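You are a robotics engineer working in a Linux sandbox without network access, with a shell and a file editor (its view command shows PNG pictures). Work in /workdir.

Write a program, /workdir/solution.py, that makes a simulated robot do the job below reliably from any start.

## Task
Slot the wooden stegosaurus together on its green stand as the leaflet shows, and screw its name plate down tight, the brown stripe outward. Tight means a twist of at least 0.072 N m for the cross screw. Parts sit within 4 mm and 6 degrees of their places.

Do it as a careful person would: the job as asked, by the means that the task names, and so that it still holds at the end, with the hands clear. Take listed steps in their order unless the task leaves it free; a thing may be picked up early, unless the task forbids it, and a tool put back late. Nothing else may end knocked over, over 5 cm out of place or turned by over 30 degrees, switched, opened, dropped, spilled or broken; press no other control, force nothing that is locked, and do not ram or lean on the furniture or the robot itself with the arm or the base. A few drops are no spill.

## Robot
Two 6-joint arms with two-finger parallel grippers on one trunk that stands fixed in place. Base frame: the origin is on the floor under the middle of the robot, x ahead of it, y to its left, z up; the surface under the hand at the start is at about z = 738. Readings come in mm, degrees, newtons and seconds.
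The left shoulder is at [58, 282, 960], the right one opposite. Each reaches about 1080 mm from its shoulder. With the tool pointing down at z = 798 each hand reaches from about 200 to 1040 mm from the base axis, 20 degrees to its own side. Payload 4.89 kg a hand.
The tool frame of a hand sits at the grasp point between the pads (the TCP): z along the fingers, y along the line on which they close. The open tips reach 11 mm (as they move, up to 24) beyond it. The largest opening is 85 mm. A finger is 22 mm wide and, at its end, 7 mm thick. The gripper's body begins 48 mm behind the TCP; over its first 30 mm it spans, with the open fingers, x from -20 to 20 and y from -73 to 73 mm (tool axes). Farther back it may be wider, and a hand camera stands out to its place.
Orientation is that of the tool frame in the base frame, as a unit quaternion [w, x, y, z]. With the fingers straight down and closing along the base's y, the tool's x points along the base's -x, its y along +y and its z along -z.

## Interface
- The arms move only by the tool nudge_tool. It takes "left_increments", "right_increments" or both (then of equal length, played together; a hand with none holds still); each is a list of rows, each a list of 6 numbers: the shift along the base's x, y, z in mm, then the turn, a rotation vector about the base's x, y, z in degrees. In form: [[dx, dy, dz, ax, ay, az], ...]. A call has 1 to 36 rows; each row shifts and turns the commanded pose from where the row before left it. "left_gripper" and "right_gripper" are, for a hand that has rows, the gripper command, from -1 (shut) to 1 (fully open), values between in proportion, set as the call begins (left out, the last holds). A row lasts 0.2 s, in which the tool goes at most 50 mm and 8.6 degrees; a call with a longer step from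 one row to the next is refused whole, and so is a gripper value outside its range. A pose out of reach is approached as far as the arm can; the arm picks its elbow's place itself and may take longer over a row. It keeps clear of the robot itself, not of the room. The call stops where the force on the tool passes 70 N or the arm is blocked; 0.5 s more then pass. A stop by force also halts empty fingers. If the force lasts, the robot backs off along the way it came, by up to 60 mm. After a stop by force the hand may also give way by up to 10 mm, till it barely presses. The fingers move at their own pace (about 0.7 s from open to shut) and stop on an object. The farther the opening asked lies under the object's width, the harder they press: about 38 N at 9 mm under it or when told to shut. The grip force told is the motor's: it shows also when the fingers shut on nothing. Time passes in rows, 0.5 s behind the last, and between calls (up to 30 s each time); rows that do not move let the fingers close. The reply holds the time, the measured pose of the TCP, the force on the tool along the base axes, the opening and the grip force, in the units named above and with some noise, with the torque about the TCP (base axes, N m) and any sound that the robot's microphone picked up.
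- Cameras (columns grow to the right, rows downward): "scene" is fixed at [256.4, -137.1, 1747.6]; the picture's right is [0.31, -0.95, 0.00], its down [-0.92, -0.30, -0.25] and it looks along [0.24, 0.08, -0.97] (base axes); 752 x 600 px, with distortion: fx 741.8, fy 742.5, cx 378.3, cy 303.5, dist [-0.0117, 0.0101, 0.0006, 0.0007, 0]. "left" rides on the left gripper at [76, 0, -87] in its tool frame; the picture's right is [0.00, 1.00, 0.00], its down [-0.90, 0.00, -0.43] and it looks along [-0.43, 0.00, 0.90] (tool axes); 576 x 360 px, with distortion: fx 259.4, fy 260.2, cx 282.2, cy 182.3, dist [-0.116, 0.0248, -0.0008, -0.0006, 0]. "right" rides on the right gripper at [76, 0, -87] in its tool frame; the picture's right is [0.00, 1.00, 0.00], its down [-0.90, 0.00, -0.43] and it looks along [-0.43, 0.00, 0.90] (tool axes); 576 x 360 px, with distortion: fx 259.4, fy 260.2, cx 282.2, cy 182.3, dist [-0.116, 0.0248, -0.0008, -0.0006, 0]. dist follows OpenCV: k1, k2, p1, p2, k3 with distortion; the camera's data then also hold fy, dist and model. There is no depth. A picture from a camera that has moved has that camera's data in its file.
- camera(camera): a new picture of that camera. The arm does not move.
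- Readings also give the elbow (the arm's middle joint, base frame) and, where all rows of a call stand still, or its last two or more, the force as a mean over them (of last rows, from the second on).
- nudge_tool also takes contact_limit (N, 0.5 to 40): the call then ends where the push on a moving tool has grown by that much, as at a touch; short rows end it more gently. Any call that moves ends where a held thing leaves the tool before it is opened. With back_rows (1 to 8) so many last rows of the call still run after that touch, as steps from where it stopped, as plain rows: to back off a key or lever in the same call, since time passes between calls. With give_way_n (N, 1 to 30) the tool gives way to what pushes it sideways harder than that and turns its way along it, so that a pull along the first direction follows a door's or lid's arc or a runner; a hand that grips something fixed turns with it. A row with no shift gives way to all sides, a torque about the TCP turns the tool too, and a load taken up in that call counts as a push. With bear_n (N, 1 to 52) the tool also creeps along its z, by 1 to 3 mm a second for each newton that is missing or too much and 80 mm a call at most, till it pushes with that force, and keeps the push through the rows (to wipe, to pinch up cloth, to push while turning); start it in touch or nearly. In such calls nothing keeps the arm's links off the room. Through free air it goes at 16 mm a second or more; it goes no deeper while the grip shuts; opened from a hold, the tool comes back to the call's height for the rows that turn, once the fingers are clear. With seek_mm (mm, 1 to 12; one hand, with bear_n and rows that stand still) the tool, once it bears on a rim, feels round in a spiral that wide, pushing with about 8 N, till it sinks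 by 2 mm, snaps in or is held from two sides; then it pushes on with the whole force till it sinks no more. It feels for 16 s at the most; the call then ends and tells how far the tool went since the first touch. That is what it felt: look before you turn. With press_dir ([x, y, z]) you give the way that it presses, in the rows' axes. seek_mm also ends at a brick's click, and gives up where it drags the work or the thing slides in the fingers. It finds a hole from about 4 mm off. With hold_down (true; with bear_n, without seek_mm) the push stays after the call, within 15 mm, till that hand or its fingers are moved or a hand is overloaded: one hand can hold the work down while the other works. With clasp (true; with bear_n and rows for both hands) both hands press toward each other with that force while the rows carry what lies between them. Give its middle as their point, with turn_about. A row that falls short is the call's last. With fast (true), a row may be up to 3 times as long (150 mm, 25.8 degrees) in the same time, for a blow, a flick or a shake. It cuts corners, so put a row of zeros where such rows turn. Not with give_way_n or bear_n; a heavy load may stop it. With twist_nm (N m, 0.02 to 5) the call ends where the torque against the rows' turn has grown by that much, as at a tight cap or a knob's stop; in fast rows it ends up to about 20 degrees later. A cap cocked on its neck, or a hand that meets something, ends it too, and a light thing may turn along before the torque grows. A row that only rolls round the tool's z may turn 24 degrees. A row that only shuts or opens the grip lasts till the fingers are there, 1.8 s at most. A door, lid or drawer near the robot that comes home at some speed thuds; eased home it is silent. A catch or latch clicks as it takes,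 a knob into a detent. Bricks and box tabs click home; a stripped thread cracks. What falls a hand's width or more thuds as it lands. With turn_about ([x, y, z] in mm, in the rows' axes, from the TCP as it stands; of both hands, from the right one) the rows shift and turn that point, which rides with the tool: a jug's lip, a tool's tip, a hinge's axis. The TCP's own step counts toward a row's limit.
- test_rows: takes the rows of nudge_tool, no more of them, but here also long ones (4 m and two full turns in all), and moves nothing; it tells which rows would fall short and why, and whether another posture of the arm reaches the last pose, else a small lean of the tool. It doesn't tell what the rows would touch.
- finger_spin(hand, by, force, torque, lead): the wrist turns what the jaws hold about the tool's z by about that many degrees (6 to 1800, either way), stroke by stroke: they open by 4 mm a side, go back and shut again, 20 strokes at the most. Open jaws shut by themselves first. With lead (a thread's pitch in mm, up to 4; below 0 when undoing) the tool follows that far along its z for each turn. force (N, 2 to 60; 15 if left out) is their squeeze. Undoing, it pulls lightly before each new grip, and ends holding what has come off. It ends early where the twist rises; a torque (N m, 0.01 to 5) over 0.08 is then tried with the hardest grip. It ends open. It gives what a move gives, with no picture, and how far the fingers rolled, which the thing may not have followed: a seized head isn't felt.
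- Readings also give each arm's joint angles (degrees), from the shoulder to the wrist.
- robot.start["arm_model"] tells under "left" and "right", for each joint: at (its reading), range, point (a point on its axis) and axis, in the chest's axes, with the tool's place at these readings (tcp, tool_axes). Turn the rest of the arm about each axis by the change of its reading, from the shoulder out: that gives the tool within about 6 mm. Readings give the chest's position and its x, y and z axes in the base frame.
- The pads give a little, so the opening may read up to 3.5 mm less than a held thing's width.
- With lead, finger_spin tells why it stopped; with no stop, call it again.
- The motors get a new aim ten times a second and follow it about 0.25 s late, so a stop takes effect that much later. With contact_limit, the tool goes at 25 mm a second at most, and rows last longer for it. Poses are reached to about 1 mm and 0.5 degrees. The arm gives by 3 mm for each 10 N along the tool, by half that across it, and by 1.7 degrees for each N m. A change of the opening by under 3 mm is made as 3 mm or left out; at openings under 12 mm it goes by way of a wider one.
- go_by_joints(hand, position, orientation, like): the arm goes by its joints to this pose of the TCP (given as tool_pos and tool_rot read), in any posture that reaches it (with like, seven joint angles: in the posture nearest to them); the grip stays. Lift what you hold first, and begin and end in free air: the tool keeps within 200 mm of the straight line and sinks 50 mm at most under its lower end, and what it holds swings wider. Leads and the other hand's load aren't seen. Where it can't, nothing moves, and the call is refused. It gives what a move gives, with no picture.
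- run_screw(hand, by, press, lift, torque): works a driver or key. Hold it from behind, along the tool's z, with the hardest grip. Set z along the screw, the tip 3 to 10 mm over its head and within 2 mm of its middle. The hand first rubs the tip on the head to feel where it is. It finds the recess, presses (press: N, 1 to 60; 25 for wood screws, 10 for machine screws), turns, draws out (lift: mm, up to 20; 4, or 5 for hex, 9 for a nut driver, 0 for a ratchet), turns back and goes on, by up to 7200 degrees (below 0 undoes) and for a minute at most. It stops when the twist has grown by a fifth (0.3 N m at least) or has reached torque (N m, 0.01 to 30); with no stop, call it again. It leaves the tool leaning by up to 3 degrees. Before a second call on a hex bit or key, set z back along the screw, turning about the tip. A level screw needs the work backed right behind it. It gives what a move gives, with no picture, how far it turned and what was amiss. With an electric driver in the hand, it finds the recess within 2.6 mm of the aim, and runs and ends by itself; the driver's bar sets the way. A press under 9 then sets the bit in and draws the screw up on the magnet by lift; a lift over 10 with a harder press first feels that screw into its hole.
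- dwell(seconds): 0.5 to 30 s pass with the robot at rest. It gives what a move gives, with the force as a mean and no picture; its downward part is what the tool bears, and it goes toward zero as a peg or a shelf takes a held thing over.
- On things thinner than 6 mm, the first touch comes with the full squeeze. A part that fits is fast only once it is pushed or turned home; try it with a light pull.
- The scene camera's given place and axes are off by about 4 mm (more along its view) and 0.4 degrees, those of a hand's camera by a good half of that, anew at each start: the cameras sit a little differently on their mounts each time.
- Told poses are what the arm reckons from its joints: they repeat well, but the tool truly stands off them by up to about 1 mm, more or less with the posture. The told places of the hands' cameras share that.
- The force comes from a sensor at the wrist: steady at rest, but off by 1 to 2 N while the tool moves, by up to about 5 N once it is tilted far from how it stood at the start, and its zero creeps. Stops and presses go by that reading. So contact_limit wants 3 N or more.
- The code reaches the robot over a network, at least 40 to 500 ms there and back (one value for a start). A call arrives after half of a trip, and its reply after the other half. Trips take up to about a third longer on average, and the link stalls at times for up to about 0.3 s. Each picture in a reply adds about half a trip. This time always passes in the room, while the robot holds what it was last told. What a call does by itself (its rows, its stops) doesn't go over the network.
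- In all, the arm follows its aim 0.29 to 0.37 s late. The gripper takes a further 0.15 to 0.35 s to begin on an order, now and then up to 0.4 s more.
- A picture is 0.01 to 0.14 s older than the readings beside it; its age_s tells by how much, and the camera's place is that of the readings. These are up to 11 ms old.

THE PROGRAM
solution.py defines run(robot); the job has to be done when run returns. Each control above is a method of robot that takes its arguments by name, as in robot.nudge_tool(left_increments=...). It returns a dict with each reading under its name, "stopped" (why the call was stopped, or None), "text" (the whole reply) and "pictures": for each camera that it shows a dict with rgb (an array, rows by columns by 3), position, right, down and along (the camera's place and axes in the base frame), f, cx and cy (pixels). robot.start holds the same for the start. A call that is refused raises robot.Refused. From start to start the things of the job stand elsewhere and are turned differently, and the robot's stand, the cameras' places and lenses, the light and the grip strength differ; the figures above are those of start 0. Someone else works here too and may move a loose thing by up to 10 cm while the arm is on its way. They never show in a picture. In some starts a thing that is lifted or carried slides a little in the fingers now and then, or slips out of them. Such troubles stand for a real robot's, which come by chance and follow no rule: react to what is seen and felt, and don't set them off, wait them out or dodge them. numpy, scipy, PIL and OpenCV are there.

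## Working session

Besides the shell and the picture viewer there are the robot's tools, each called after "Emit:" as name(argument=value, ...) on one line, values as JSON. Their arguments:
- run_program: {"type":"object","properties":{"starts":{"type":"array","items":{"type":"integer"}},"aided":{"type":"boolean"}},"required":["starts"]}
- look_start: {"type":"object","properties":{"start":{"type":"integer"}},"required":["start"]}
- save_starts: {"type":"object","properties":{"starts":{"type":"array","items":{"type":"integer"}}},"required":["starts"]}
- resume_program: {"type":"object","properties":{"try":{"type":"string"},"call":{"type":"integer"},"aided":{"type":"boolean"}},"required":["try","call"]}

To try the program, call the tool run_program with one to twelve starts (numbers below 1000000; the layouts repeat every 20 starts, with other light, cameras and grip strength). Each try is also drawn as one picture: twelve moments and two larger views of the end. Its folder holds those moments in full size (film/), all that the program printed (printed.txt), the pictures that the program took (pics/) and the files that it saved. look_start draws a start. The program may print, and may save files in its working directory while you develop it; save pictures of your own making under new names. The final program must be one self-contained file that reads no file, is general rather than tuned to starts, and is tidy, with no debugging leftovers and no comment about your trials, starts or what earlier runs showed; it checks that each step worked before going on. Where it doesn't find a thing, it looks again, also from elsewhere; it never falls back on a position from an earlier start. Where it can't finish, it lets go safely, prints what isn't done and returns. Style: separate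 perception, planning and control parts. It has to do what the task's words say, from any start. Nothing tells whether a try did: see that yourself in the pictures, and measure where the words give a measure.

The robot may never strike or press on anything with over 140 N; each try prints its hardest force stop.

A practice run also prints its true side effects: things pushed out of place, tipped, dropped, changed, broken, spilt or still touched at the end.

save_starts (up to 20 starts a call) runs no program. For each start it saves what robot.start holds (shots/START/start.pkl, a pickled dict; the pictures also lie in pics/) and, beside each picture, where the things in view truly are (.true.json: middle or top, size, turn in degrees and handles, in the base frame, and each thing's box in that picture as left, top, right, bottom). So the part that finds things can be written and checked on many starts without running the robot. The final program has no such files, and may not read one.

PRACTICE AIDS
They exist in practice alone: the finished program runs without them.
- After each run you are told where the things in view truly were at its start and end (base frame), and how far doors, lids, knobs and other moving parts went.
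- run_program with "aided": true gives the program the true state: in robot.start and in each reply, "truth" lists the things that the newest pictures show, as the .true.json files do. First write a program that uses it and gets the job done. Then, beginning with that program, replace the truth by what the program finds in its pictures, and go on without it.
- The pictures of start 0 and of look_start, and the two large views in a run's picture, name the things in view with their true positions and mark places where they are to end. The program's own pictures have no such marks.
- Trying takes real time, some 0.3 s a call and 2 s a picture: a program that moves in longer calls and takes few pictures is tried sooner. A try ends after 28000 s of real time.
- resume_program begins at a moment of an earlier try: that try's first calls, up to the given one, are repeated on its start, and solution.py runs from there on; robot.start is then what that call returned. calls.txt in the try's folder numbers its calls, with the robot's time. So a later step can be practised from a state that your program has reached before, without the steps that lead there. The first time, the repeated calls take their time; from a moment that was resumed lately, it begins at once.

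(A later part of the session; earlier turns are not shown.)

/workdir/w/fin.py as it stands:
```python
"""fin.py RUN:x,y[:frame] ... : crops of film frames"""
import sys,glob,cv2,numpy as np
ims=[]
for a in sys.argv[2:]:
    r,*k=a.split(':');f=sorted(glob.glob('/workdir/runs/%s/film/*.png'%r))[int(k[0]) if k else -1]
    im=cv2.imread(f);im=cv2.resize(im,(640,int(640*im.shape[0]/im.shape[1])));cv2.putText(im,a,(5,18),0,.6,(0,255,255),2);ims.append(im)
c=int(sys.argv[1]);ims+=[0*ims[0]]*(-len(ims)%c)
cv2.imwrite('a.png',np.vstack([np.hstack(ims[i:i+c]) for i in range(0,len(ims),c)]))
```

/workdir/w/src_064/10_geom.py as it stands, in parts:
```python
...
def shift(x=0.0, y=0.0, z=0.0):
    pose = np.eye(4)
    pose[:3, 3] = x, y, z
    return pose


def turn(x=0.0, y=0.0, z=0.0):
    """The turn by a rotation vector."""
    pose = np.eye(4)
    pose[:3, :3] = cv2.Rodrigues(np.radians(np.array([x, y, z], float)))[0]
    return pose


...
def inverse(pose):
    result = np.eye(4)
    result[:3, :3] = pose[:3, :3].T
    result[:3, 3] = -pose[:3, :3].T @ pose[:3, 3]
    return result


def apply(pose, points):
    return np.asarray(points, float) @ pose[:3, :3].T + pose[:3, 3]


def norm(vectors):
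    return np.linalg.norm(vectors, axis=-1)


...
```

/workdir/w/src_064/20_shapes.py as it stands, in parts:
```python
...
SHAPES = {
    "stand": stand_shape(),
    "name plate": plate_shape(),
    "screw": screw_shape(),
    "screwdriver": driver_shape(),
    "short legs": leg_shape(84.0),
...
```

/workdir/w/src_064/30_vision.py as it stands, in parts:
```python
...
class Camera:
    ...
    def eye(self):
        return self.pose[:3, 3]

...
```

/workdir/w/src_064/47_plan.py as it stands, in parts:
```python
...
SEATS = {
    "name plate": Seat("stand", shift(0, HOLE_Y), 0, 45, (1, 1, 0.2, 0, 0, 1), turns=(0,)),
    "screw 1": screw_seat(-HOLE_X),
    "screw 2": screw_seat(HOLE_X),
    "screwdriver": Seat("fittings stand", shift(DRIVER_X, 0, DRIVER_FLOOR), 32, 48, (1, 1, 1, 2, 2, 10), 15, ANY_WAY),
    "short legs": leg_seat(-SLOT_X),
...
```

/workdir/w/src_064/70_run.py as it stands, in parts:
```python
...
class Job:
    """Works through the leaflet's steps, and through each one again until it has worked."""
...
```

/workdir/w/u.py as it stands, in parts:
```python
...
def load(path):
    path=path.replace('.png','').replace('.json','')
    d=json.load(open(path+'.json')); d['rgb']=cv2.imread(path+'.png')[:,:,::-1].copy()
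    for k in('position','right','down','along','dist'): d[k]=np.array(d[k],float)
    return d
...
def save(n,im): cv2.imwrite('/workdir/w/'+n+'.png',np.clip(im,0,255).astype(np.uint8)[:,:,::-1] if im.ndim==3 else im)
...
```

Emit:
run_program(starts=[143,144,147,148,149,162])

```text
start 143: the program ran to its end; ended at 1678 s after 541 calls; force stops 0; side effects: none; picture: runs/065_start143/film.png
truly, at the start (base frame, mm): dinosaur stand middle [773.0, -34.0, 747.0], turned -80.0 degrees; short leg frame middle [730.0, -266.0, 785.0], turned 39.0 degrees; tall leg frame middle [819.0, 213.0, 794.0], turned -20.0 degrees; red rib middle [732.0, 244.0, 782.0], turned -20.0 degrees; orange rib middle [694.0, -295.0, 792.0], turned 39.0 degrees; yellow rib middle [775.0, 229.0, 788.0], turned -20.0 degrees; blue rib middle [689.0, 260.0, 775.0], turned -20.0 degrees; tail spike piece middle [658.0, -324.0, 767.0], turned 39.0 degrees; dinosaur backbone middle [916.0, 21.0, 791.0], turned -81.0 degrees; dinosaur head middle [766.0, 126.0, 751.0], turned -170.0 degrees; name plate middle [622.0, 58.0, 761.0], turned -88.0 degrees; cross screw middle [681.0, -113.0, 743.0], turned 151.0 degrees; cross screw middle [849.0, -272.0, 743.0], turned 171.0 degrees; stubby screwdriver middle [630.0, -146.0, 791.0], turned 88.0 degrees; slotted stand middle [754.0, 237.0, 746.0], turned -110.0 degrees; fittings stand middle [626.0, -38.0, 757.0], turned -88.0 degrees
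truly, at the end (base frame, mm): dinosaur stand middle [763.0, -43.0, 747.0], turned -80.0 degrees; short leg frame middle [771.0, 24.0, 785.0], turned 100.0 degrees; tall leg frame middle [793.0, -102.0, 794.0], turned -80.0 degrees; red rib middle [777.0, -8.0, 845.0], turned -80.0 degrees; orange rib middle [782.0, -39.0, 852.0], turned 100.0 degrees; yellow rib middle [788.0, -71.0, 853.0], turned -80.0 degrees; blue rib middle [799.0, -134.0, 837.0], turned -80.0 degrees; tail spike piece middle [805.0, -167.0, 833.0], turned 98.0 degrees; dinosaur backbone middle [784.0, -52.0, 827.0], turned -80.0 degrees; dinosaur head middle [758.0, 98.0, 828.0], turned -80.0 degrees; name plate middle [722.0, -51.0, 757.0], turned -80.0 degrees; cross screw middle [728.0, -88.0, 755.0], turned -44.0 degrees; cross screw middle [714.0, -13.0, 755.0], turned -50.0 degrees; pink two-by-three brick middle [662.0, 514.0, 751.0], turned -87.0 degrees; white two-by-three brick middle [733.0, 443.0, 751.0], turned -88.0 degrees
All done.

start 144: the program ran to its end; ended at 2010 s after 641 calls; force stops 0; side effects: none; picture: runs/065_start144/film.png
truly, at the start (base frame, mm): dinosaur stand middle [611.0, -16.0, 741.0], turned -103.0 degrees; short leg frame middle [506.0, -256.0, 779.0], turned -13.0 degrees; tall leg frame middle [607.0, 153.0, 788.0], turned -25.0 degrees; red rib middle [523.0, 192.0, 776.0], turned -25.0 degrees; orange rib middle [462.0, -246.0, 786.0], turned -13.0 degrees; yellow rib middle [565.0, 173.0, 782.0], turned -25.0 degrees; blue rib middle [482.0, 211.0, 769.0], turned -25.0 degrees; tail spike piece middle [417.0, -236.0, 761.0], turned -13.0 degrees; dinosaur backbone middle [738.0, -55.0, 785.0], turned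 -101.0 degrees; dinosaur head middle [570.0, 300.0, 745.0], turned 131.0 degrees; name plate middle [492.0, 60.0, 755.0], turned -109.0 degrees; cross screw middle [617.0, 305.0, 737.0], turned -177.0 degrees; cross screw middle [687.0, -309.0, 737.0], turned 76.0 degrees; slotted stand middle [544.0, 182.0, 740.0], turned -115.0 degrees; stubby screwdriver middle [424.0, -132.0, 785.0], turned 67.0 degrees; slotted stand middle [462.0, -246.0, 740.0], turned -103.0 degrees
truly, at the end (base frame, mm): dinosaur stand middle [595.0, -30.0, 741.0], turned -100.0 degrees; short leg frame middle [625.0, 30.0, 779.0], turned -100.0 degrees; tall leg frame middle [603.0, -96.0, 788.0], turned -100.0 degrees; red rib middle [619.0, -2.0, 839.0], turned -100.0 degrees; orange rib middle [614.0, -33.0, 846.0], turned -100.0 degrees; yellow rib middle [608.0, -65.0, 847.0], turned -99.0 degrees; blue rib middle [597.0, -128.0, 831.0], turned -100.0 degrees; tail spike piece middle [592.0, -161.0, 827.0], turned -101.0 degrees; dinosaur backbone middle [611.0, -47.0, 821.0], turned -100.0 degrees; dinosaur head middle [638.0, 104.0, 822.0], turned -100.0 degrees; name plate middle [553.0, -22.0, 751.0], turned -100.0 degrees; cross screw middle [546.0, -60.0, 749.0], turned 24.0 degrees; cross screw middle [559.0, 15.0, 749.0], turned -48.0 degrees; corrugated card middle [501.0, -482.0, 747.0], turned -99.0 degrees; daisy blotter middle [590.0, -496.0, 747.0], turned -99.0 degrees; drying rest middle [590.0, -496.0, 739.0], turned -99.0 degrees
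All done.

start 147: the program ran to its end; ended at 1591 s after 548 calls; force stops 0; side effects: none; picture: runs/065_start147/film.png
truly, at the start (base frame, mm): dinosaur stand middle [526.0, -180.0, 741.0], turned -102.0 degrees; short leg frame middle [555.0, -441.0, 779.0], turned -44.0 degrees; tall leg frame middle [610.0, -1.0, 788.0], turned -19.0 degrees; red rib middle [523.0, 29.0, 776.0], turned -19.0 degrees; orange rib middle [522.0, -410.0, 786.0], turned -44.0 degrees; yellow rib middle [567.0, 14.0, 782.0], turned -19.0 degrees; blue rib middle [480.0, 44.0, 769.0], turned -19.0 degrees; tail spike piece middle [489.0, -378.0, 761.0], turned -44.0 degrees; dinosaur backbone middle [650.0, -254.0, 785.0], turned -103.0 degrees; dinosaur head middle [443.0, 127.0, 745.0], turned -175.0 degrees; name plate middle [386.0, -144.0, 755.0], turned -106.0 degrees; cross screw middle [375.0, -464.0, 737.0], turned -158.0 degrees; cross screw middle [349.0, -42.0, 737.0], turned -153.0 degrees; backbone rest middle [653.0, -241.0, 764.0], turned -103.0 degrees; white two-by-three brick middle [532.0, 273.0, 745.0], turned -97.0 degrees; red round brick middle [610.0, 227.0, 745.0], turned 83.0 degrees
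truly, at the end (base frame, mm): dinosaur stand middle [517.0, -190.0, 741.0], turned -103.0 degrees; short leg frame middle [550.0, -132.0, 779.0], turned -103.0 degrees; tall leg frame middle [521.0, -257.0, 788.0], turned -103.0 degrees; red rib middle [543.0, -163.0, 839.0], turned -103.0 degrees; orange rib middle [535.0, -194.0, 846.0], turned -103.0 degrees; yellow rib middle [528.0, -225.0, 847.0], turned -103.0 degrees; blue rib middle [513.0, -287.0, 831.0], turned -103.0 degrees; tail spike piece middle [506.0, -321.0, 827.0], turned -103.0 degrees; dinosaur backbone middle [532.0, -207.0, 821.0], turned -103.0 degrees; dinosaur head middle [567.0, -58.0, 822.0], turned -103.0 degrees; name plate middle [475.0, -181.0, 751.0], turned -103.0 degrees; cross screw middle [466.0, -217.0, 749.0], turned -103.0 degrees; cross screw middle [483.0, -143.0, 749.0], turned -71.0 degrees; stubby screwdriver middle [330.0, -340.0, 785.0], turned 80.0 degrees; slotted stand middle [523.0, -409.0, 740.0], turned -133.0 degrees; pink two-by-three brick middle [473.0, 354.0, 745.0], turned -95.0 degrees
All done.

start 148: the program ran to its end; ended at 1508 s after 544 calls; force stops 0; side effects: none; picture: runs/065_start148/film.png
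truly, at the start (base frame, mm): dinosaur stand middle [693.0, -99.0, 750.0], turned 59.0 degrees; short leg frame middle [611.0, -370.0, 788.0], turned -48.0 degrees; tall leg frame middle [799.0, 31.0, 796.0], turned -56.0 degrees; red rib middle [748.0, 107.0, 785.0], turned -56.0 degrees; orange rib middle [580.0, -335.0, 795.0], turned -48.0 degrees; yellow rib middle [774.0, 69.0, 790.0], turned -56.0 degrees; blue rib middle [723.0, 146.0, 778.0], turned -56.0 degrees; tail spike piece middle [550.0, -301.0, 770.0], turned -48.0 degrees; dinosaur backbone middle [766.0, -251.0, 794.0], turned -130.0 degrees; dinosaur head middle [926.0, -43.0, 753.0], turned 67.0 degrees; name plate middle [579.0, -26.0, 764.0], turned -122.0 degrees; cross screw middle [639.0, -233.0, 745.0], turned -167.0 degrees; cross screw middle [637.0, 115.0, 745.0], turned -98.0 degrees; stubby screwdriver middle [471.0, -198.0, 794.0], turned 54.0 degrees; fittings stand middle [528.0, -107.0, 760.0], turned -122.0 degrees; slotted stand middle [580.0, -335.0, 749.0], turned -138.0 degrees
truly, at the end (base frame, mm): dinosaur stand middle [685.0, -100.0, 750.0], turned 54.0 degrees; short leg frame middle [632.0, -141.0, 788.0], turned -126.0 degrees; tall leg frame middle [707.0, -37.0, 796.0], turned -126.0 degrees; red rib middle [651.0, -115.0, 848.0], turned -123.0 degrees; orange rib middle [670.0, -89.0, 855.0], turned -125.0 degrees; yellow rib middle [689.0, -63.0, 855.0], turned -127.0 degrees; blue rib middle [726.0, -11.0, 840.0], turned -126.0 degrees; tail spike piece middle [746.0, 16.0, 836.0], turned -125.0 degrees; dinosaur backbone middle [678.0, -78.0, 830.0], turned 54.0 degrees; dinosaur head middle [588.0, -202.0, 831.0], turned 54.0 degrees; name plate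 middle [721.0, -125.0, 760.0], turned 54.0 degrees; cross screw middle [742.0, -94.0, 758.0], turned -55.0 degrees; cross screw middle [698.0, -156.0, 758.0], turned -4.0 degrees; corrugated card middle [398.0, -533.0, 756.0], turned -121.0 degrees; daisy blotter middle [475.0, -579.0, 755.0], turned -121.0 degrees; drying rest middle [475.0, -579.0, 748.0], turned -121.0 degrees
All done.

start 149: the program ran to its end; ended at 1977 s after 652 calls; force stops 0; side effects: none; picture: runs/065_start149/film.png
truly, at the start (base frame, mm): dinosaur stand middle [879.0, -117.0, 755.0], turned -97.0 degrees; short leg frame middle [912.0, -369.0, 793.0], turned -23.0 degrees; tall leg frame middle [931.0, 127.0, 801.0], turned 0.0 degrees; red rib middle [839.0, 126.0, 790.0], turned 0.0 degrees; orange rib middle [870.0, -351.0, 800.0], turned -23.0 degrees; yellow rib middle [885.0, 126.0, 795.0], turned 0.0 degrees; blue rib middle [793.0, 126.0, 783.0], turned 0.0 degrees; tail spike piece middle [828.0, -333.0, 775.0], turned -23.0 degrees; dinosaur backbone middle [1012.0, -105.0, 799.0], turned -91.0 degrees; dinosaur head middle [721.0, 4.0, 758.0], turned -158.0 degrees; name plate middle [773.0, -132.0, 769.0], turned -96.0 degrees; cross screw middle [681.0, -318.0, 750.0], turned 107.0 degrees; cross screw middle [884.0, 17.0, 750.0], turned 11.0 degrees; stubby screwdriver middle [750.0, -335.0, 799.0], turned 80.0 degrees; fittings stand middle [762.0, -228.0, 765.0], turned -96.0 degrees; slotted stand middle [870.0, -351.0, 754.0], turned -113.0 degrees
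truly, at the end (base frame, mm): dinosaur stand middle [870.0, -123.0, 755.0], turned -98.0 degrees; short leg frame middle [898.0, -62.0, 793.0], turned -98.0 degrees; tall leg frame middle [881.0, -188.0, 801.0], turned 82.0 degrees; red rib middle [894.0, -93.0, 853.0], turned 82.0 degrees; orange rib middle [890.0, -125.0, 860.0], turned -98.0 degrees; yellow rib middle [885.0, -157.0, 860.0], turned -98.0 degrees; blue rib middle [876.0, -220.0, 845.0], turned -97.0 degrees; tail spike piece middle [872.0, -254.0, 841.0], turned -97.0 degrees; dinosaur backbone middle [887.0, -138.0, 835.0], turned -98.0 degrees; dinosaur head middle [909.0, 13.0, 836.0], turned -98.0 degrees; name plate middle [828.0, -116.0, 765.0], turned -98.0 degrees; cross screw middle [823.0, -154.0, 763.0], turned -26.0 degrees; cross screw middle [833.0, -79.0, 763.0], turned 9.0 degrees; stubby screwdriver middle [751.0, -335.0, 799.0], turned 87.0 degrees
All done.

start 162: the program ran to its end; ended at 1652 s after 606 calls; force stops 0; side effects: none; picture: runs/065_start162/film.png
truly, at the start (base frame, mm): dinosaur stand middle [470.0, -174.0, 743.0], turned -86.0 degrees; short leg frame middle [497.0, -341.0, 781.0], turned -4.0 degrees; tall leg frame middle [509.0, 91.0, 789.0], turned -33.0 degrees; red rib middle [432.0, 141.0, 778.0], turned -33.0 degrees; orange rib middle [451.0, -338.0, 788.0], turned -4.0 degrees; yellow rib middle [470.0, 116.0, 783.0], turned -33.0 degrees; blue rib middle [393.0, 166.0, 771.0], turned -33.0 degrees; tail spike piece middle [405.0, -335.0, 763.0], turned -4.0 degrees; dinosaur backbone middle [634.0, -197.0, 787.0], turned -98.0 degrees; dinosaur head middle [579.0, -79.0, 746.0], turned -101.0 degrees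; name plate middle [356.0, -174.0, 757.0], turned -94.0 degrees; cross screw middle [593.0, -36.0, 738.0], turned -62.0 degrees; cross screw middle [439.0, -41.0, 738.0], turned -60.0 degrees; slotted stand middle [451.0, 128.0, 742.0], turned -123.0 degrees; red round brick middle [557.0, 313.0, 747.0], turned 85.0 degrees; stegosaurus leaflet middle [804.0, -148.0, 868.0], turned -88.0 degrees
truly, at the end (base frame, mm): dinosaur stand middle [463.0, -182.0, 743.0], turned -87.0 degrees; short leg frame middle [479.0, -117.0, 781.0], turned 93.0 degrees; tall leg frame middle [486.0, -245.0, 789.0], turned -87.0 degrees; red rib middle [481.0, -149.0, 841.0], turned -87.0 degrees; orange rib middle [482.0, -181.0, 848.0], turned 93.0 degrees; yellow rib middle [484.0, -213.0, 848.0], turned -87.0 degrees; blue rib middle [487.0, -277.0, 833.0], turned -87.0 degrees; tail spike piece middle [490.0, -312.0, 830.0], turned 93.0 degrees; dinosaur backbone middle [483.0, -195.0, 823.0], turned -87.0 degrees; dinosaur head middle [475.0, -42.0, 824.0], turned -87.0 degrees; name plate middle [420.0, -185.0, 753.0], turned -87.0 degrees; cross screw middle [418.0, -146.0, 751.0], turned -5.0 degrees; cross screw middle [422.0, -222.0, 751.0], turned -38.0 degrees; stubby screwdriver middle [344.0, -378.0, 787.0], turned 95.0 degrees; pink two-by-three brick middle [416.0, 434.0, 747.0], turned -93.0 degrees; yellow two-by-three building plate middle [483.0, 435.0, 740.0], turned -92.0 degrees
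All done.
```

```bash
cd /workdir/w; export OMP_NUM_THREADS=1 OPENBLAS_NUM_THREADS=1; cat > chk.py <<'E'
"""ends: stand, short, tall, red, orange, yellow, blue, tail, backbone, head, plate (x y z yaw each) -> worst deviation from the seats"""
from lib import *
import sys
N=['short legs','tall legs',*Job.RIBS,'tail spikes','backbone','head','name plate']
for line in sys.stdin:
    s,*v=line.split();v=np.array(v,float).reshape(-1,4);S=shift(*v[0,:3])@turn(z=v[0,3])@shift(z=8);o=[]
    for n,t in zip(N,v[1:]):
        T=S@(SEATS['backbone'].pose if SEATS[n].base=='backbone' else np.eye(4))@SEATS[n].pose
        per=180 if len(SEATS[n].turns)>1 else 360
        o.append((norm(apply(T,SHAPES[n].middle)-t[:3]),abs((t[3]-v[0,3]+per/2)%per-per/2)))
    o=np.array(o);print(s,o[:,0].round(1),'deg',o[:,1].max())
E
python chk.py <<'E'
143 763 -43 747 -80 771 24 785 100 793 -102 794 -80 777 -8 845 -80 782 -39 852 100 788 -71 853 -80 799 -134 837 -80 805 -167 833 98 784 -52 827 -80 758 98 828 -80 722 -51 757 -80
144 595 -30 741 -100 625 30 779 -100 603 -96 788 -100 619 -2 839 -100 614 -33 846 -100 608 -65 847 -99 597 -128 831 -100 592 -161 827 -101 611 -47 821 -100 638 104 822 -100 553 -22 751 -100
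147 517 -190 741 -103 550 -132 779 -103 521 -257 788 -103 543 -163 839 -103 535 -194 846 -103 528 -225 847 -103 513 -287 831 -103 506 -321 827 -103 532 -207 821 -103 567 -58 822 -103 475 -181 751 -103
148 685 -100 750 54 632 -141 788 -126 707 -37 796 -126 651 -115 848 -123 670 -89 855 -125 689 -63 855 -127 726 -11 840 -126 746 16 836 -125 678 -78 830 54 588 -202 831 54 721 -125 760 54
149 870 -123 755 -98 898 -62 793 -98 881 -188 801 82 894 -93 853 82 890 -125 860 -98 885 -157 860 -98 876 -220 845 -97 872 -254 841 -97 887 -138 835 -98 909 13 836 -98 828 -116 765 -98
162 463 -182 743 -87 479 -117 781 93 486 -245 789 -87 481 -149 841 -87 482 -181 848 93 484 -213 848 -87 487 -277 833 -87 490 -312 830 93 483 -195 823 -87 475 -42 824 -87 420 -185 753 -87
E
python fin.py 3 065_start143 065_start144 065_start147 065_start148 065_start149 065_start162
```

```text
143 [0.8 1.  0.9 1.  0.9 0.7 1.4 1.  2.  1.4] deg 2.0
144 [0.3 0.8 0.4 0.7 0.6 0.3 1.4 0.6 1.9 0.6] deg 1.0
147 [0.1 0.7 0.3 0.8 0.7 1.3 1.  0.7 1.9 0.7] deg 0.0
148 [0.4 0.5 0.3 0.7 0.8 0.3 1.1 0.5 2.  1.2] deg 3.0
149 [0.4 1.5 1.2 1.5 0.9 0.9 1.7 1.  2.1 1.2] deg 1.0
162 [0.4 0.8 0.7 0.6 0.6 0.3 2.6 0.6 2.  0.8] deg 0.0
```

View /workdir/w/a.png

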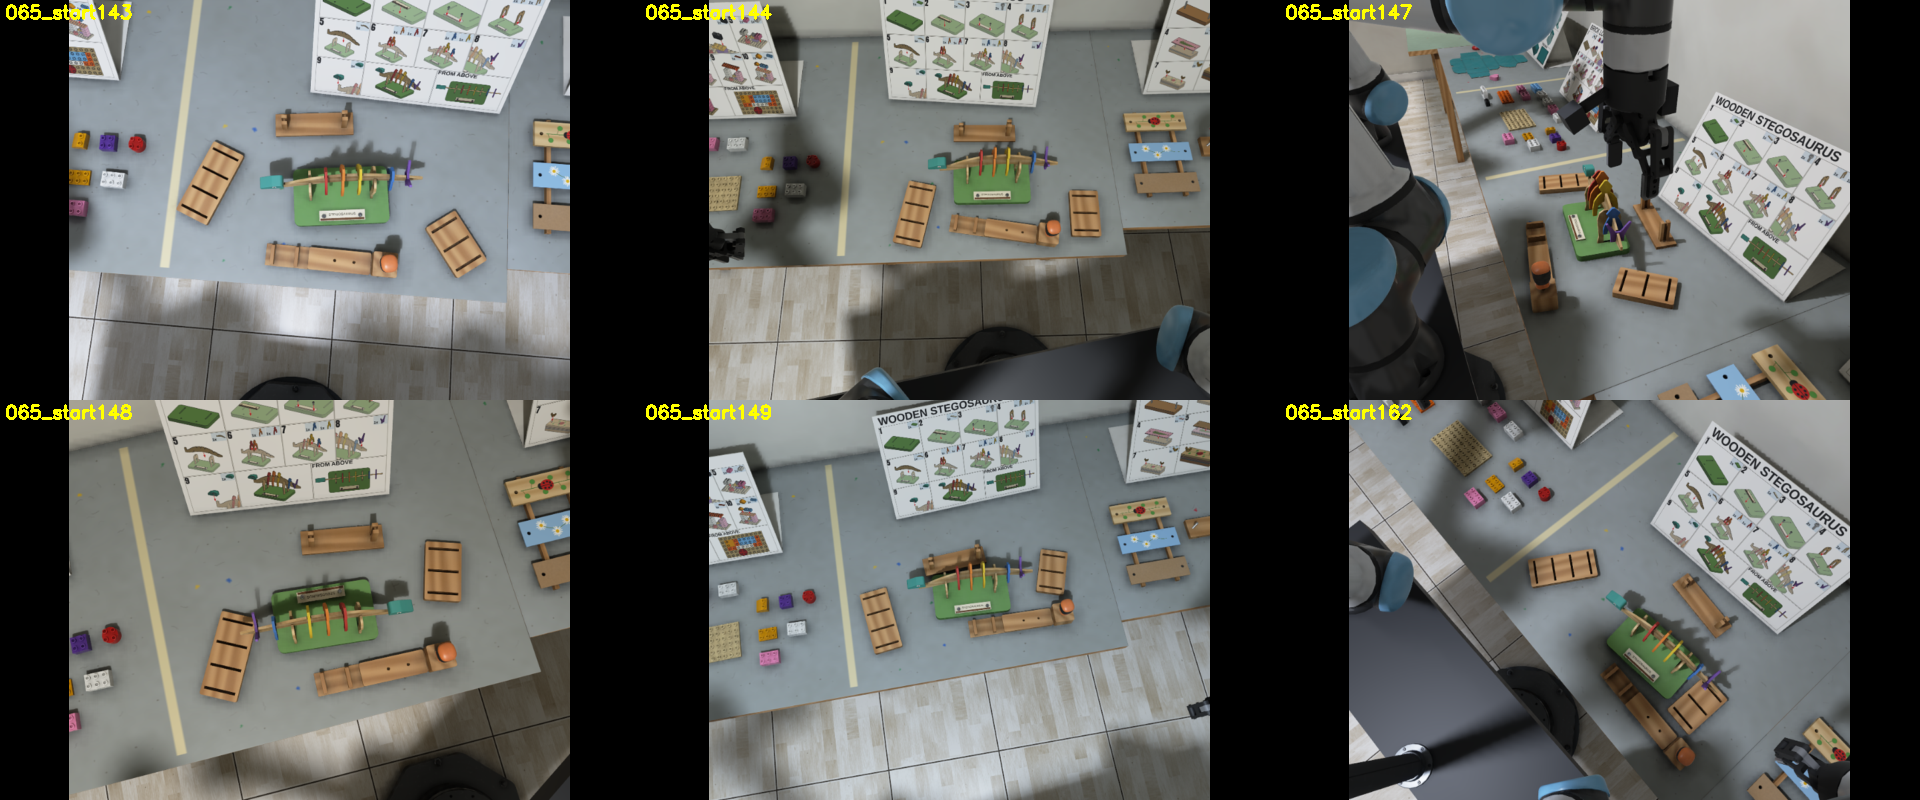

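Emit:
run_program(starts=[150,151,152,153,155,157])

```text
start 150: the program ran to its end; ended at 1817 s after 584 calls; force stops 0; side effects: none; picture: runs/066_start150/film.png
truly, at the start (base frame, mm): dinosaur stand middle [696.0, -62.0, 756.0], turned 90.0 degrees; short leg frame middle [655.0, -352.0, 794.0], turned -30.0 degrees; tall leg frame middle [775.0, 162.0, 802.0], turned 2.0 degrees; red rib middle [683.0, 158.0, 791.0], turned 2.0 degrees; orange rib middle [615.0, -329.0, 801.0], turned -30.0 degrees; yellow rib middle [729.0, 160.0, 796.0], turned 2.0 degrees; blue rib middle [637.0, 156.0, 784.0], turned 2.0 degrees; tail spike piece middle [575.0, -307.0, 776.0], turned -30.0 degrees; dinosaur backbone middle [833.0, -30.0, 800.0], turned -84.0 degrees; dinosaur head middle [664.0, 247.0, 759.0], turned 77.0 degrees; name plate middle [580.0, -7.0, 770.0], turned -99.0 degrees; cross screw middle [595.0, 89.0, 751.0], turned 165.0 degrees; cross screw middle [771.0, -280.0, 751.0], turned 152.0 degrees; slotted stand middle [615.0, -329.0, 755.0], turned -120.0 degrees; stubby screwdriver middle [546.0, -208.0, 800.0], turned 77.0 degrees; slotted stand middle [706.0, 159.0, 755.0], turned -88.0 degrees
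truly, at the end (base frame, mm): dinosaur stand middle [690.0, -56.0, 756.0], turned 88.0 degrees; short leg frame middle [669.0, -120.0, 794.0], turned -93.0 degrees; tall leg frame middle [674.0, 8.0, 802.0], turned 88.0 degrees; red rib middle [670.0, -88.0, 854.0], turned 88.0 degrees; orange rib middle [672.0, -56.0, 861.0], turned -92.0 degrees; yellow rib middle [673.0, -24.0, 862.0], turned 88.0 degrees; blue rib middle [675.0, 40.0, 847.0], turned 88.0 degrees; tail spike piece middle [677.0, 74.0, 843.0], turned 87.0 degrees; dinosaur backbone middle [672.0, -42.0, 836.0], turned 88.0 degrees; dinosaur head middle [666.0, -195.0, 836.0], turned 88.0 degrees; name plate middle [733.0, -59.0, 766.0], turned 88.0 degrees; cross screw middle [735.0, -20.0, 764.0], turned 124.0 degrees; cross screw middle [732.0, -96.0, 764.0], turned -60.0 degrees; pink two-by-three brick middle [592.0, 482.0, 759.0], turned -88.0 degrees; stubby screwdriver middle [547.0, -209.0, 800.0], turned 86.0 degrees; yellow two-by-three building plate middle [659.0, 489.0, 753.0], turned -87.0 degrees
All done.

start 151: the program ran to its end; ended at 1561 s after 526 calls; force stops 0; side effects: none; picture: runs/066_start151/film.png
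truly, at the start (base frame, mm): dinosaur stand middle [545.0, 57.0, 755.0], turned -92.0 degrees; short leg frame middle [631.0, -206.0, 793.0], turned -13.0 degrees; tall leg frame middle [625.0, 280.0, 801.0], turned 14.0 degrees; red rib middle [536.0, 258.0, 790.0], turned 14.0 degrees; orange rib middle [586.0, -195.0, 800.0], turned -13.0 degrees; yellow rib middle [581.0, 269.0, 795.0], turned 14.0 degrees; blue rib middle [491.0, 247.0, 783.0], turned 14.0 degrees; tail spike piece middle [541.0, -185.0, 775.0], turned -13.0 degrees; dinosaur backbone middle [681.0, -52.0, 799.0], turned -85.0 degrees; dinosaur head middle [427.0, 202.0, 758.0], turned 106.0 degrees; name plate middle [418.0, -53.0, 769.0], turned -83.0 degrees; cross screw middle [693.0, 152.0, 750.0], turned 131.0 degrees; cross screw middle [356.0, 1.0, 750.0], turned -169.0 degrees; white two-by-three brick middle [503.0, 485.0, 758.0], turned -89.0 degrees; pink two-by-three brick middle [434.0, 558.0, 758.0], turned -88.0 degrees; red round brick middle [586.0, 449.0, 758.0], turned 90.0 degrees
truly, at the end (base frame, mm): dinosaur stand middle [539.0, 46.0, 755.0], turned -92.0 degrees; short leg frame middle [561.0, 109.0, 792.0], turned -92.0 degrees; tall leg frame middle [556.0, -19.0, 801.0], turned 87.0 degrees; red rib middle [560.0, 77.0, 852.0], turned 88.0 degrees; orange rib middle [559.0, 45.0, 859.0], turned -92.0 degrees; yellow rib middle [557.0, 13.0, 860.0], turned 88.0 degrees; blue rib middle [554.0, -51.0, 845.0], turned -92.0 degrees; tail spike piece middle [553.0, -85.0, 841.0], turned -92.0 degrees; dinosaur backbone middle [558.0, 31.0, 835.0], turned -92.0 degrees; dinosaur head middle [564.0, 184.0, 835.0], turned -92.0 degrees; name plate middle [496.0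, 47.0, 765.0], turned -92.0 degrees; cross screw middle [498.0, 85.0, 763.0], turned 32.0 degrees; cross screw middle [495.0, 9.0, 763.0], turned -54.0 degrees; white two-by-three brick middle [503.0, 485.0, 758.0], turned -89.0 degrees; corrugated card middle [528.0, -492.0, 761.0], turned -88.0 degrees; stubby screwdriver middle [445.0, -254.0, 799.0], turned 122.0 degrees
All done.

start 152: the program ran to its end; ended at 1926 s after 679 calls; force stops 0; side effects: none; picture: runs/066_start152/film.png
truly, at the start (base frame, mm): dinosaur stand middle [720.0, 34.0, 748.0], turned -88.0 degrees; short leg frame middle [805.0, -225.0, 786.0], turned 1.0 degrees; tall leg frame middle [860.0, 289.0, 795.0], turned -5.0 degrees; red rib middle [768.0, 297.0, 783.0], turned -5.0 degrees; orange rib middle [759.0, -226.0, 793.0], turned 1.0 degrees; yellow rib middle [814.0, 293.0, 789.0], turned -5.0 degrees; blue rib middle [722.0, 301.0, 776.0], turned -5.0 degrees; tail spike piece middle [713.0, -227.0, 768.0], turned 1.0 degrees; dinosaur backbone middle [873.0, 8.0, 792.0], turned -97.0 degrees; dinosaur head middle [724.0, 183.0, 752.0], turned 105.0 degrees; name plate middle [585.0, 41.0, 762.0], turned -101.0 degrees; cross screw middle [700.0, -110.0, 744.0], turned 58.0 degrees; cross screw middle [602.0, -278.0, 744.0], turned -165.0 degrees; stubby screwdriver middle [545.0, -159.0, 792.0], turned 75.0 degrees; fittings stand middle [566.0, -53.0, 758.0], turned -101.0 degrees; slotted stand middle [791.0, 295.0, 747.0], turned -95.0 degrees
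truly, at the end (base frame, mm): dinosaur stand middle [707.0, 21.0, 748.0], turned -89.0 degrees; short leg frame middle [725.0, 86.0, 786.0], turned -89.0 degrees; tall leg frame middle [727.0, -42.0, 795.0], turned -89.0 degrees; red rib middle [725.0, 55.0, 846.0], turned -89.0 degrees; orange rib middle [726.0, 22.0, 853.0], turned -89.0 degrees; yellow rib middle [726.0, -10.0, 854.0], turned -89.0 degrees; blue rib middle [727.0, -73.0, 838.0], turned -89.0 degrees; tail spike piece middle [727.0, -107.0, 834.0], turned -88.0 degrees; dinosaur backbone middle [726.0, 9.0, 828.0], turned -89.0 degrees; dinosaur head middle [724.0, 162.0, 829.0], turned -89.0 degrees; name plate middle [664.0, 21.0, 758.0], turned -90.0 degrees; cross screw middle [663.0, 59.0, 756.0], turned -14.0 degrees; cross screw middle [664.0, -17.0, 756.0], turned -60.0 degrees; corrugated card middle [660.0, -455.0, 754.0], turned -94.0 degrees; pink two-by-three brick middle [671.0, 599.0, 752.0], turned -94.0 degrees; stubby screwdriver middle [546.0, -157.0, 792.0], turned 112.0 degrees
All done.

start 153: the program ran to its end; ended at 1660 s after 565 calls; force stops 0; side effects: none; picture: runs/066_start153/film.png
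truly, at the start (base frame, mm): dinosaur stand middle [490.0, -222.0, 748.0], turned -109.0 degrees; short leg frame middle [505.0, -477.0, 786.0], turned -45.0 degrees; tall leg frame middle [576.0, -30.0, 795.0], turned -22.0 degrees; red rib middle [490.0, 4.0, 783.0], turned -22.0 degrees; orange rib middle [472.0, -445.0, 793.0], turned -45.0 degrees; yellow rib middle [533.0, -13.0, 789.0], turned -22.0 degrees; blue rib middle [447.0, 21.0, 776.0], turned -22.0 degrees; tail spike piece middle [440.0, -413.0, 768.0], turned -45.0 degrees; dinosaur backbone middle [612.0, -256.0, 792.0], turned -101.0 degrees; dinosaur head middle [575.0, 129.0, 752.0], turned 24.0 degrees; name plate middle [362.0, -40.0, 762.0], turned -104.0 degrees; cross screw middle [499.0, 81.0, 744.0], turned -1.0 degrees; cross screw middle [698.0, -269.0, 744.0], turned -118.0 degrees; slotted stand middle [511.0, -5.0, 747.0], turned -112.0 degrees; red round brick middle [619.0, 210.0, 752.0], turned 79.0 degrees; white two-by-three brick middle [545.0, 263.0, 752.0], turned -101.0 degrees
truly, at the end (base frame, mm): dinosaur stand middle [480.0, -234.0, 748.0], turned -109.0 degrees; short leg frame middle [519.0, -180.0, 786.0], turned -109.0 degrees; tall leg frame middle [477.0, -300.0, 795.0], turned -109.0 degrees; red rib middle [509.0, -210.0, 846.0], turned -109.0 degrees; orange rib middle [499.0, -240.0, 853.0], turned -109.0 degrees; yellow rib middle [488.0, -270.0, 854.0], turned -109.0 degrees; blue rib middle [466.0, -331.0, 839.0], turned -109.0 degrees; tail spike piece middle [455.0, -363.0, 835.0], turned -109.0 degrees; dinosaur backbone middle [494.0, -253.0, 828.0], turned -110.0 degrees; dinosaur head middle [545.0, -109.0, 829.0], turned -109.0 degrees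; name plate middle [440.0, -220.0, 758.0], turned -109.0 degrees; cross screw middle [452.0, -184.0, 756.0], turned 8.0 degrees; cross screw middle [427.0, -256.0, 756.0], turned -77.0 degrees; slotted stand middle [472.0, -445.0, 747.0], turned -135.0 degrees; pink two-by-three brick middle [492.0, 348.0, 752.0], turned -100.0 degrees; stubby screwdriver middle [313.0, -238.0, 793.0], turned 85.0 degrees
All done.

start 155: the program ran to its end; ended at 2247 s after 794 calls; force stops 0; side effects: none; picture: runs/066_start155/film.png
truly, at the start (base frame, mm): dinosaur stand middle [738.0, -29.0, 743.0], turned -74.0 degrees; short leg frame middle [957.0, -284.0, 781.0], turned -11.0 degrees; tall leg frame middle [736.0, 256.0, 789.0], turned 34.0 degrees; red rib middle [660.0, 205.0, 778.0], turned 34.0 degrees; orange rib middle [912.0, -275.0, 788.0], turned -11.0 degrees; yellow rib middle [698.0, 230.0, 783.0], turned 34.0 degrees; blue rib middle [622.0, 179.0, 771.0], turned 34.0 degrees; tail spike piece middle [867.0, -266.0, 763.0], turned -11.0 degrees; dinosaur backbone middle [896.0, -21.0, 787.0], turned -84.0 degrees; dinosaur head middle [819.0, 280.0, 746.0], turned 168.0 degrees; name plate middle [576.0, 35.0, 757.0], turned -70.0 degrees; cross screw middle [743.0, -260.0, 738.0], turned 7.0 degrees; cross screw middle [646.0, -297.0, 738.0], turned -33.0 degrees; stubby screwdriver middle [645.0, -156.0, 787.0], turned 106.0 degrees; slotted stand middle [679.0, 218.0, 742.0], turned -56.0 degrees; fittings stand middle [609.0, -55.0, 753.0], turned -70.0 degrees
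truly, at the end (base frame, mm): dinosaur stand middle [731.0, -30.0, 743.0], turned -74.0 degrees; short leg frame middle [732.0, 36.0, 781.0], turned -74.0 degrees; tall leg frame middle [767.0, -87.0, 789.0], turned 106.0 degrees; red rib middle [741.0, 6.0, 841.0], turned 105.0 degrees; orange rib middle [750.0, -25.0, 848.0], turned -74.0 degrees; yellow rib middle [758.0, -56.0, 848.0], turned 105.0 degrees; blue rib middle [775.0, -117.0, 833.0], turned -74.0 degrees; tail spike piece middle [785.0, -150.0, 829.0], turned -75.0 degrees; dinosaur backbone middle [753.0, -38.0, 823.0], turned -74.0 degrees; dinosaur head middle [712.0, 109.0, 824.0], turned -74.0 degrees; name plate middle [690.0, -42.0, 753.0], turned -74.0 degrees; cross screw middle [700.0, -79.0, 751.0], turned -44.0 degrees; cross screw middle [679.0, -5.0, 751.0], turned -36.0 degrees; pink two-by-three brick middle [544.0, 476.0, 747.0], turned -77.0 degrees; yellow two-by-three building plate middle [608.0, 494.0, 740.0], turned -77.0 degrees; white two-by-three brick middle [625.0, 417.0, 747.0], turned -79.0 degrees
All done.

start 157: the program ran to its end; ended at 1809 s after 619 calls; force stops 0; side effects: none; picture: runs/066_start157/film.png
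truly, at the start (base frame, mm): dinosaur stand middle [495.0, -214.0, 741.0], turned -96.0 degrees; short leg frame middle [528.0, -425.0, 779.0], turned -17.0 degrees; tall leg frame middle [690.0, 32.0, 788.0], turned -13.0 degrees; red rib middle [600.0, 52.0, 776.0], turned -13.0 degrees; orange rib middle [484.0, -411.0, 786.0], turned -17.0 degrees; yellow rib middle [645.0, 42.0, 782.0], turned -13.0 degrees; blue rib middle [555.0, 62.0, 769.0], turned -13.0 degrees; tail spike piece middle [440.0, -398.0, 761.0], turned -17.0 degrees; dinosaur backbone middle [656.0, -234.0, 785.0], turned -87.0 degrees; dinosaur head middle [556.0, 182.0, 745.0], turned 89.0 degrees; name plate middle [387.0, -38.0, 755.0], turned -92.0 degrees; cross screw middle [471.0, -503.0, 737.0], turned -136.0 degrees; cross screw middle [656.0, -441.0, 737.0], turned -36.0 degrees; slotted stand middle [622.0, 47.0, 740.0], turned -103.0 degrees; red round brick middle [648.0, 240.0, 745.0], turned 80.0 degrees; white two-by-three brick middle [572.0, 290.0, 745.0], turned -100.0 degrees
truly, at the end (base frame, mm): dinosaur stand middle [480.0, -225.0, 741.0], turned -94.0 degrees; short leg frame middle [503.0, -163.0, 779.0], turned 86.0 degrees; tall leg frame middle [494.0, -291.0, 788.0], turned -94.0 degrees; red rib middle [501.0, -196.0, 839.0], turned -93.0 degrees; orange rib middle [499.0, -227.0, 846.0], turned 86.0 degrees; yellow rib middle [497.0, -259.0, 847.0], turned -94.0 degrees; blue rib middle [492.0, -323.0, 831.0], turned -94.0 degrees; tail spike piece middle [490.0, -357.0, 828.0], turned 86.0 degrees; dinosaur backbone middle [498.0, -241.0, 821.0], turned -94.0 degrees; dinosaur head middle [508.0, -88.0, 822.0], turned -94.0 degrees; name plate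 middle [437.0, -222.0, 751.0], turned -94.0 degrees; cross screw middle [439.0, -185.0, 749.0], turned -41.0 degrees; cross screw middle [434.0, -260.0, 749.0], turned -56.0 degrees; slotted stand middle [485.0, -412.0, 740.0], turned -107.0 degrees; pink two-by-three brick middle [518.0, 374.0, 745.0], turned -98.0 degrees; stubby screwdriver middle [379.0, -240.0, 785.0], turned 88.0 degrees
All done.
```

```bash
cd /workdir/w; export OMP_NUM_THREADS=1 OPENBLAS_NUM_THREADS=1; python chk.py <<'E'
150 690 -56 756 88 669 -120 794 -93 674 8 802 88 670 -88 854 88 672 -56 861 -92 673 -24 862 88 675 40 847 88 677 74 843 87 672 -42 836 88 666 -195 836 88 733 -59 766 88
151 539 46 755 -92 561 109 792 -92 556 -19 801 87 560 77 852 88 559 45 859 -92 557 13 860 88 554 -51 845 -92 553 -85 841 -92 558 31 835 -92 564 184 835 -92 496 47 765 -92
152 707 21 748 -89 725 86 786 -89 727 -42 795 -89 725 55 846 -89 726 22 853 -89 726 -10 854 -89 727 -73 838 -89 727 -107 834 -88 726 9 828 -89 724 162 829 -89 664 21 758 -90
153 480 -234 748 -109 519 -180 786 -109 477 -300 795 -109 509 -210 846 -109 499 -240 853 -109 488 -270 854 -109 466 -331 839 -109 455 -363 835 -109 494 -253 828 -110 545 -109 829 -109 440 -220 758 -109
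155 731 -30 743 -74 732 36 781 -74 767 -87 789 106 741 6 841 105 750 -25 848 -74 758 -56 848 105 775 -117 833 -74 785 -150 829 -75 753 -38 823 -74 712 109 824 -74 690 -42 753 -74
157 480 -225 741 -94 503 -163 779 86 494 -291 788 -94 501 -196 839 -93 499 -227 846 86 497 -259 847 -94 492 -323 831 -94 490 -357 828 86 498 -241 821 -94 508 -88 822 -94 437 -222 751 -94
E
python fin.py 3 066_start150 066_start151 066_start152 066_start153 066_start155 066_start157
cat > srch.py <<'E'
"""runs of >=3 pictures a few calls apart after the survey = looks and searches"""
import glob,sys
for r in sorted(glob.glob('../runs/06[56]_*')):
    n=[int(f.split('/')[-1][:3]) for f in sorted(glob.glob(r+'/pics/*.png'))][23:];G=[[n[0]]]
    for a,b in zip(n,n[1:]):
        if 2<=b-a<=4: G[-1].append(b)
        else: G.append([b])
    print(r[8:],[(g[0],len(g)) for g in G if len(g)>=3], sorted({' '.join(l.split()[4:])[:60] for l in open(r+'/calls.txt')}))
E
python srch.py
```

```text
150 [0.7 1.1 0.7 1.3 1.2 1.6 2.5 0.6 2.9 1.5] deg 1.0
151 [1.3 0.6 1.5 1.1 0.6 0.8 1.2 1.  3.2 0.5] deg 1.0
152 [0.7 0.9 1.7 0.9 1.  1.8 2.3 1.2 2.3 0.8] deg 1.0
153 [0.4 0.9 0.6 1.2 0.8 1.5 2.1 0.5 2.6 0.7] deg 1.0
155 [0.8 0.8 0.6 1.  0.7 0.8 1.  0.3 2.3 0.4] deg 1.0
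157 [0.7 1.1 1.6 0.9 0.9 1.  2.2 1.2 2.2 0.1] deg 1.0
065_start143 [(102, 8), (427, 3), (584, 4)] ['']
065_start144 [(100, 8), (444, 4), (655, 5), (674, 4), (690, 3)] ['']
065_start147 [(97, 8), (570, 4), (592, 3)] ['']
065_start148 [(92, 13), (584, 4)] ['']
065_start149 [(90, 7), (130, 6), (204, 7), (699, 4)] ['']
065_start162 [(96, 8), (133, 6), (606, 4), (648, 4)] ['']
066_start150 [(102, 8), (177, 6), (629, 4)] ['']
066_start151 [(103, 7), (437, 3), (568, 4)] ['']
066_start152 [(92, 6), (115, 6), (149, 7), (186, 7), (220, 8), (712, 5), (731, 3)] ['']
066_start153 [(99, 8), (283, 5), (606, 4)] ['']
066_start155 [(101, 8), (361, 4), (649, 7), (678, 7), (727, 3), (767, 3), (795, 4), (842, 4)] ['']
066_start157 [(104, 7), (183, 6), (363, 3), (435, 3), (446, 4), (649, 5), (669, 3)] ['']
```

View /workdir/w/a.png

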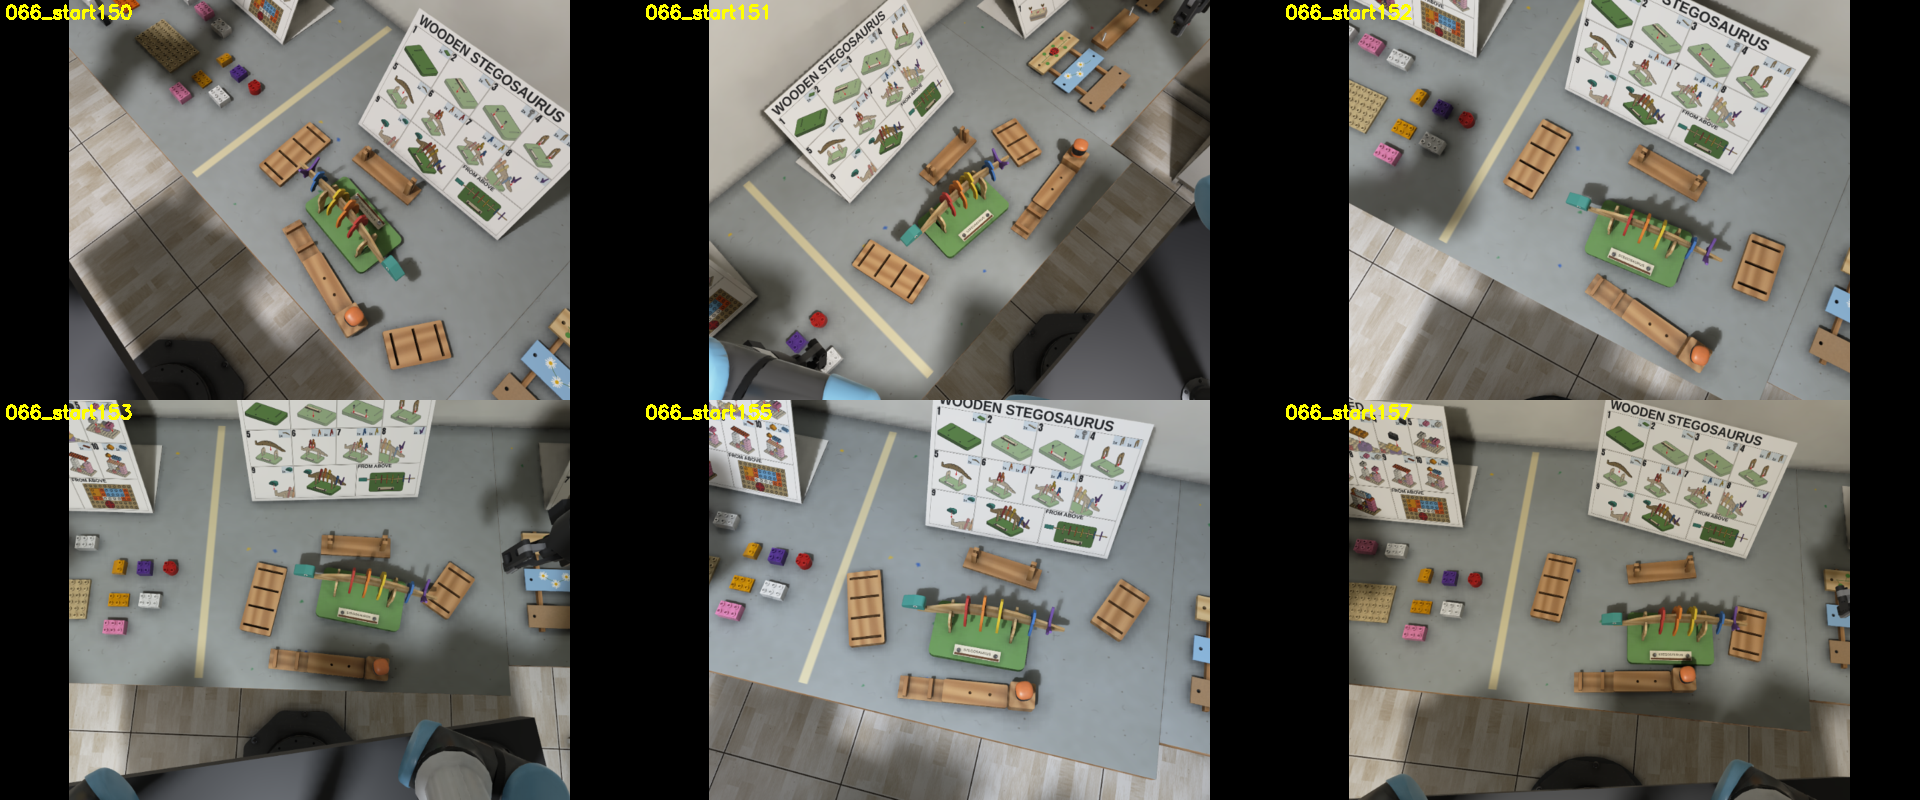

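```bash
cd /workdir/w; export OMP_NUM_THREADS=1 OPENBLAS_NUM_THREADS=1; python - <<'E'
from lib import *
print('model head middle on the stand',apply(shift(z=8)@SEATS['backbone'].pose@SEATS['head'].pose,SHAPES['head'].middle),'box',SHAPES['head'].box.low,SHAPES['head'].box.high)
for s,h in (((690,-56,756,88),(666,-195,836)),((539,46,755,-92),(564,184,835)),((707,21,748,-89),(724,162,829)),((480,-234,748,-109),(545,-109,829)),((731,-30,743,-74),(712,109,824)),((480,-225,741,-94),(508,-88,822))):
    print(apply(inverse(shift(*s[:3])@turn(z=s[3])),h))
j=json.load(open('../shots/142/pics/000_scene.true.json'));print([t for t in (j if isinstance(j,list) else j['things']) if 'head' in t['name']])
E
cat > m3.py <<'E'
import sys,glob
from PIL import Image, ImageDraw
rows=[]
for a in sys.argv[1:]:
    s,n=a.split(':');F=sorted(glob.glob(f'../runs/06[5-9]_start{s}/pics/*.png'));i=next(i for i,f in enumerate(F) if int(f.split('/')[-1][:3])==int(n));r=[]
    for f in F[i-2:i+3]:
        im=Image.open(f).convert('RGB').resize((368,230)); ImageDraw.Draw(im).text((4,4),s+' '+f.split('/')[-1],fill=(255,255,0)); r.append(im)
    rows.append(r)
S=Image.new('RGB',(368*5,230*len(rows)))
for y,r in enumerate(rows):
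    for x,im in enumerate(r): S.paste(im,(368*x,230*y))
S.save('a.png')
E
python m3.py 149:130 149:204 162:133 150:177 152:115 152:149 152:186 152:220
```

```text
model head middle on the stand [-139.5   19.    82.9] box [-23. -11.   0.] [23. 11. 23.]
[-139.75   19.13   80.  ]
[-138.79   20.17   80.  ]
[-140.68   19.46   81.  ]
[-139.35   20.76   81.  ]
[-138.85   20.05   81.  ]
[-138.62   18.38   81.  ]
[{'name': 'dinosaur head', 'centre': [579.0, -79.0, 752.0], 'size': [46.0, 22.0, 23.0], 'yaw': -101.0, 'tilt': 0, 'foot_top_z': [741.0, 764.0], 'box': [438, 331, 461, 358]}]
```

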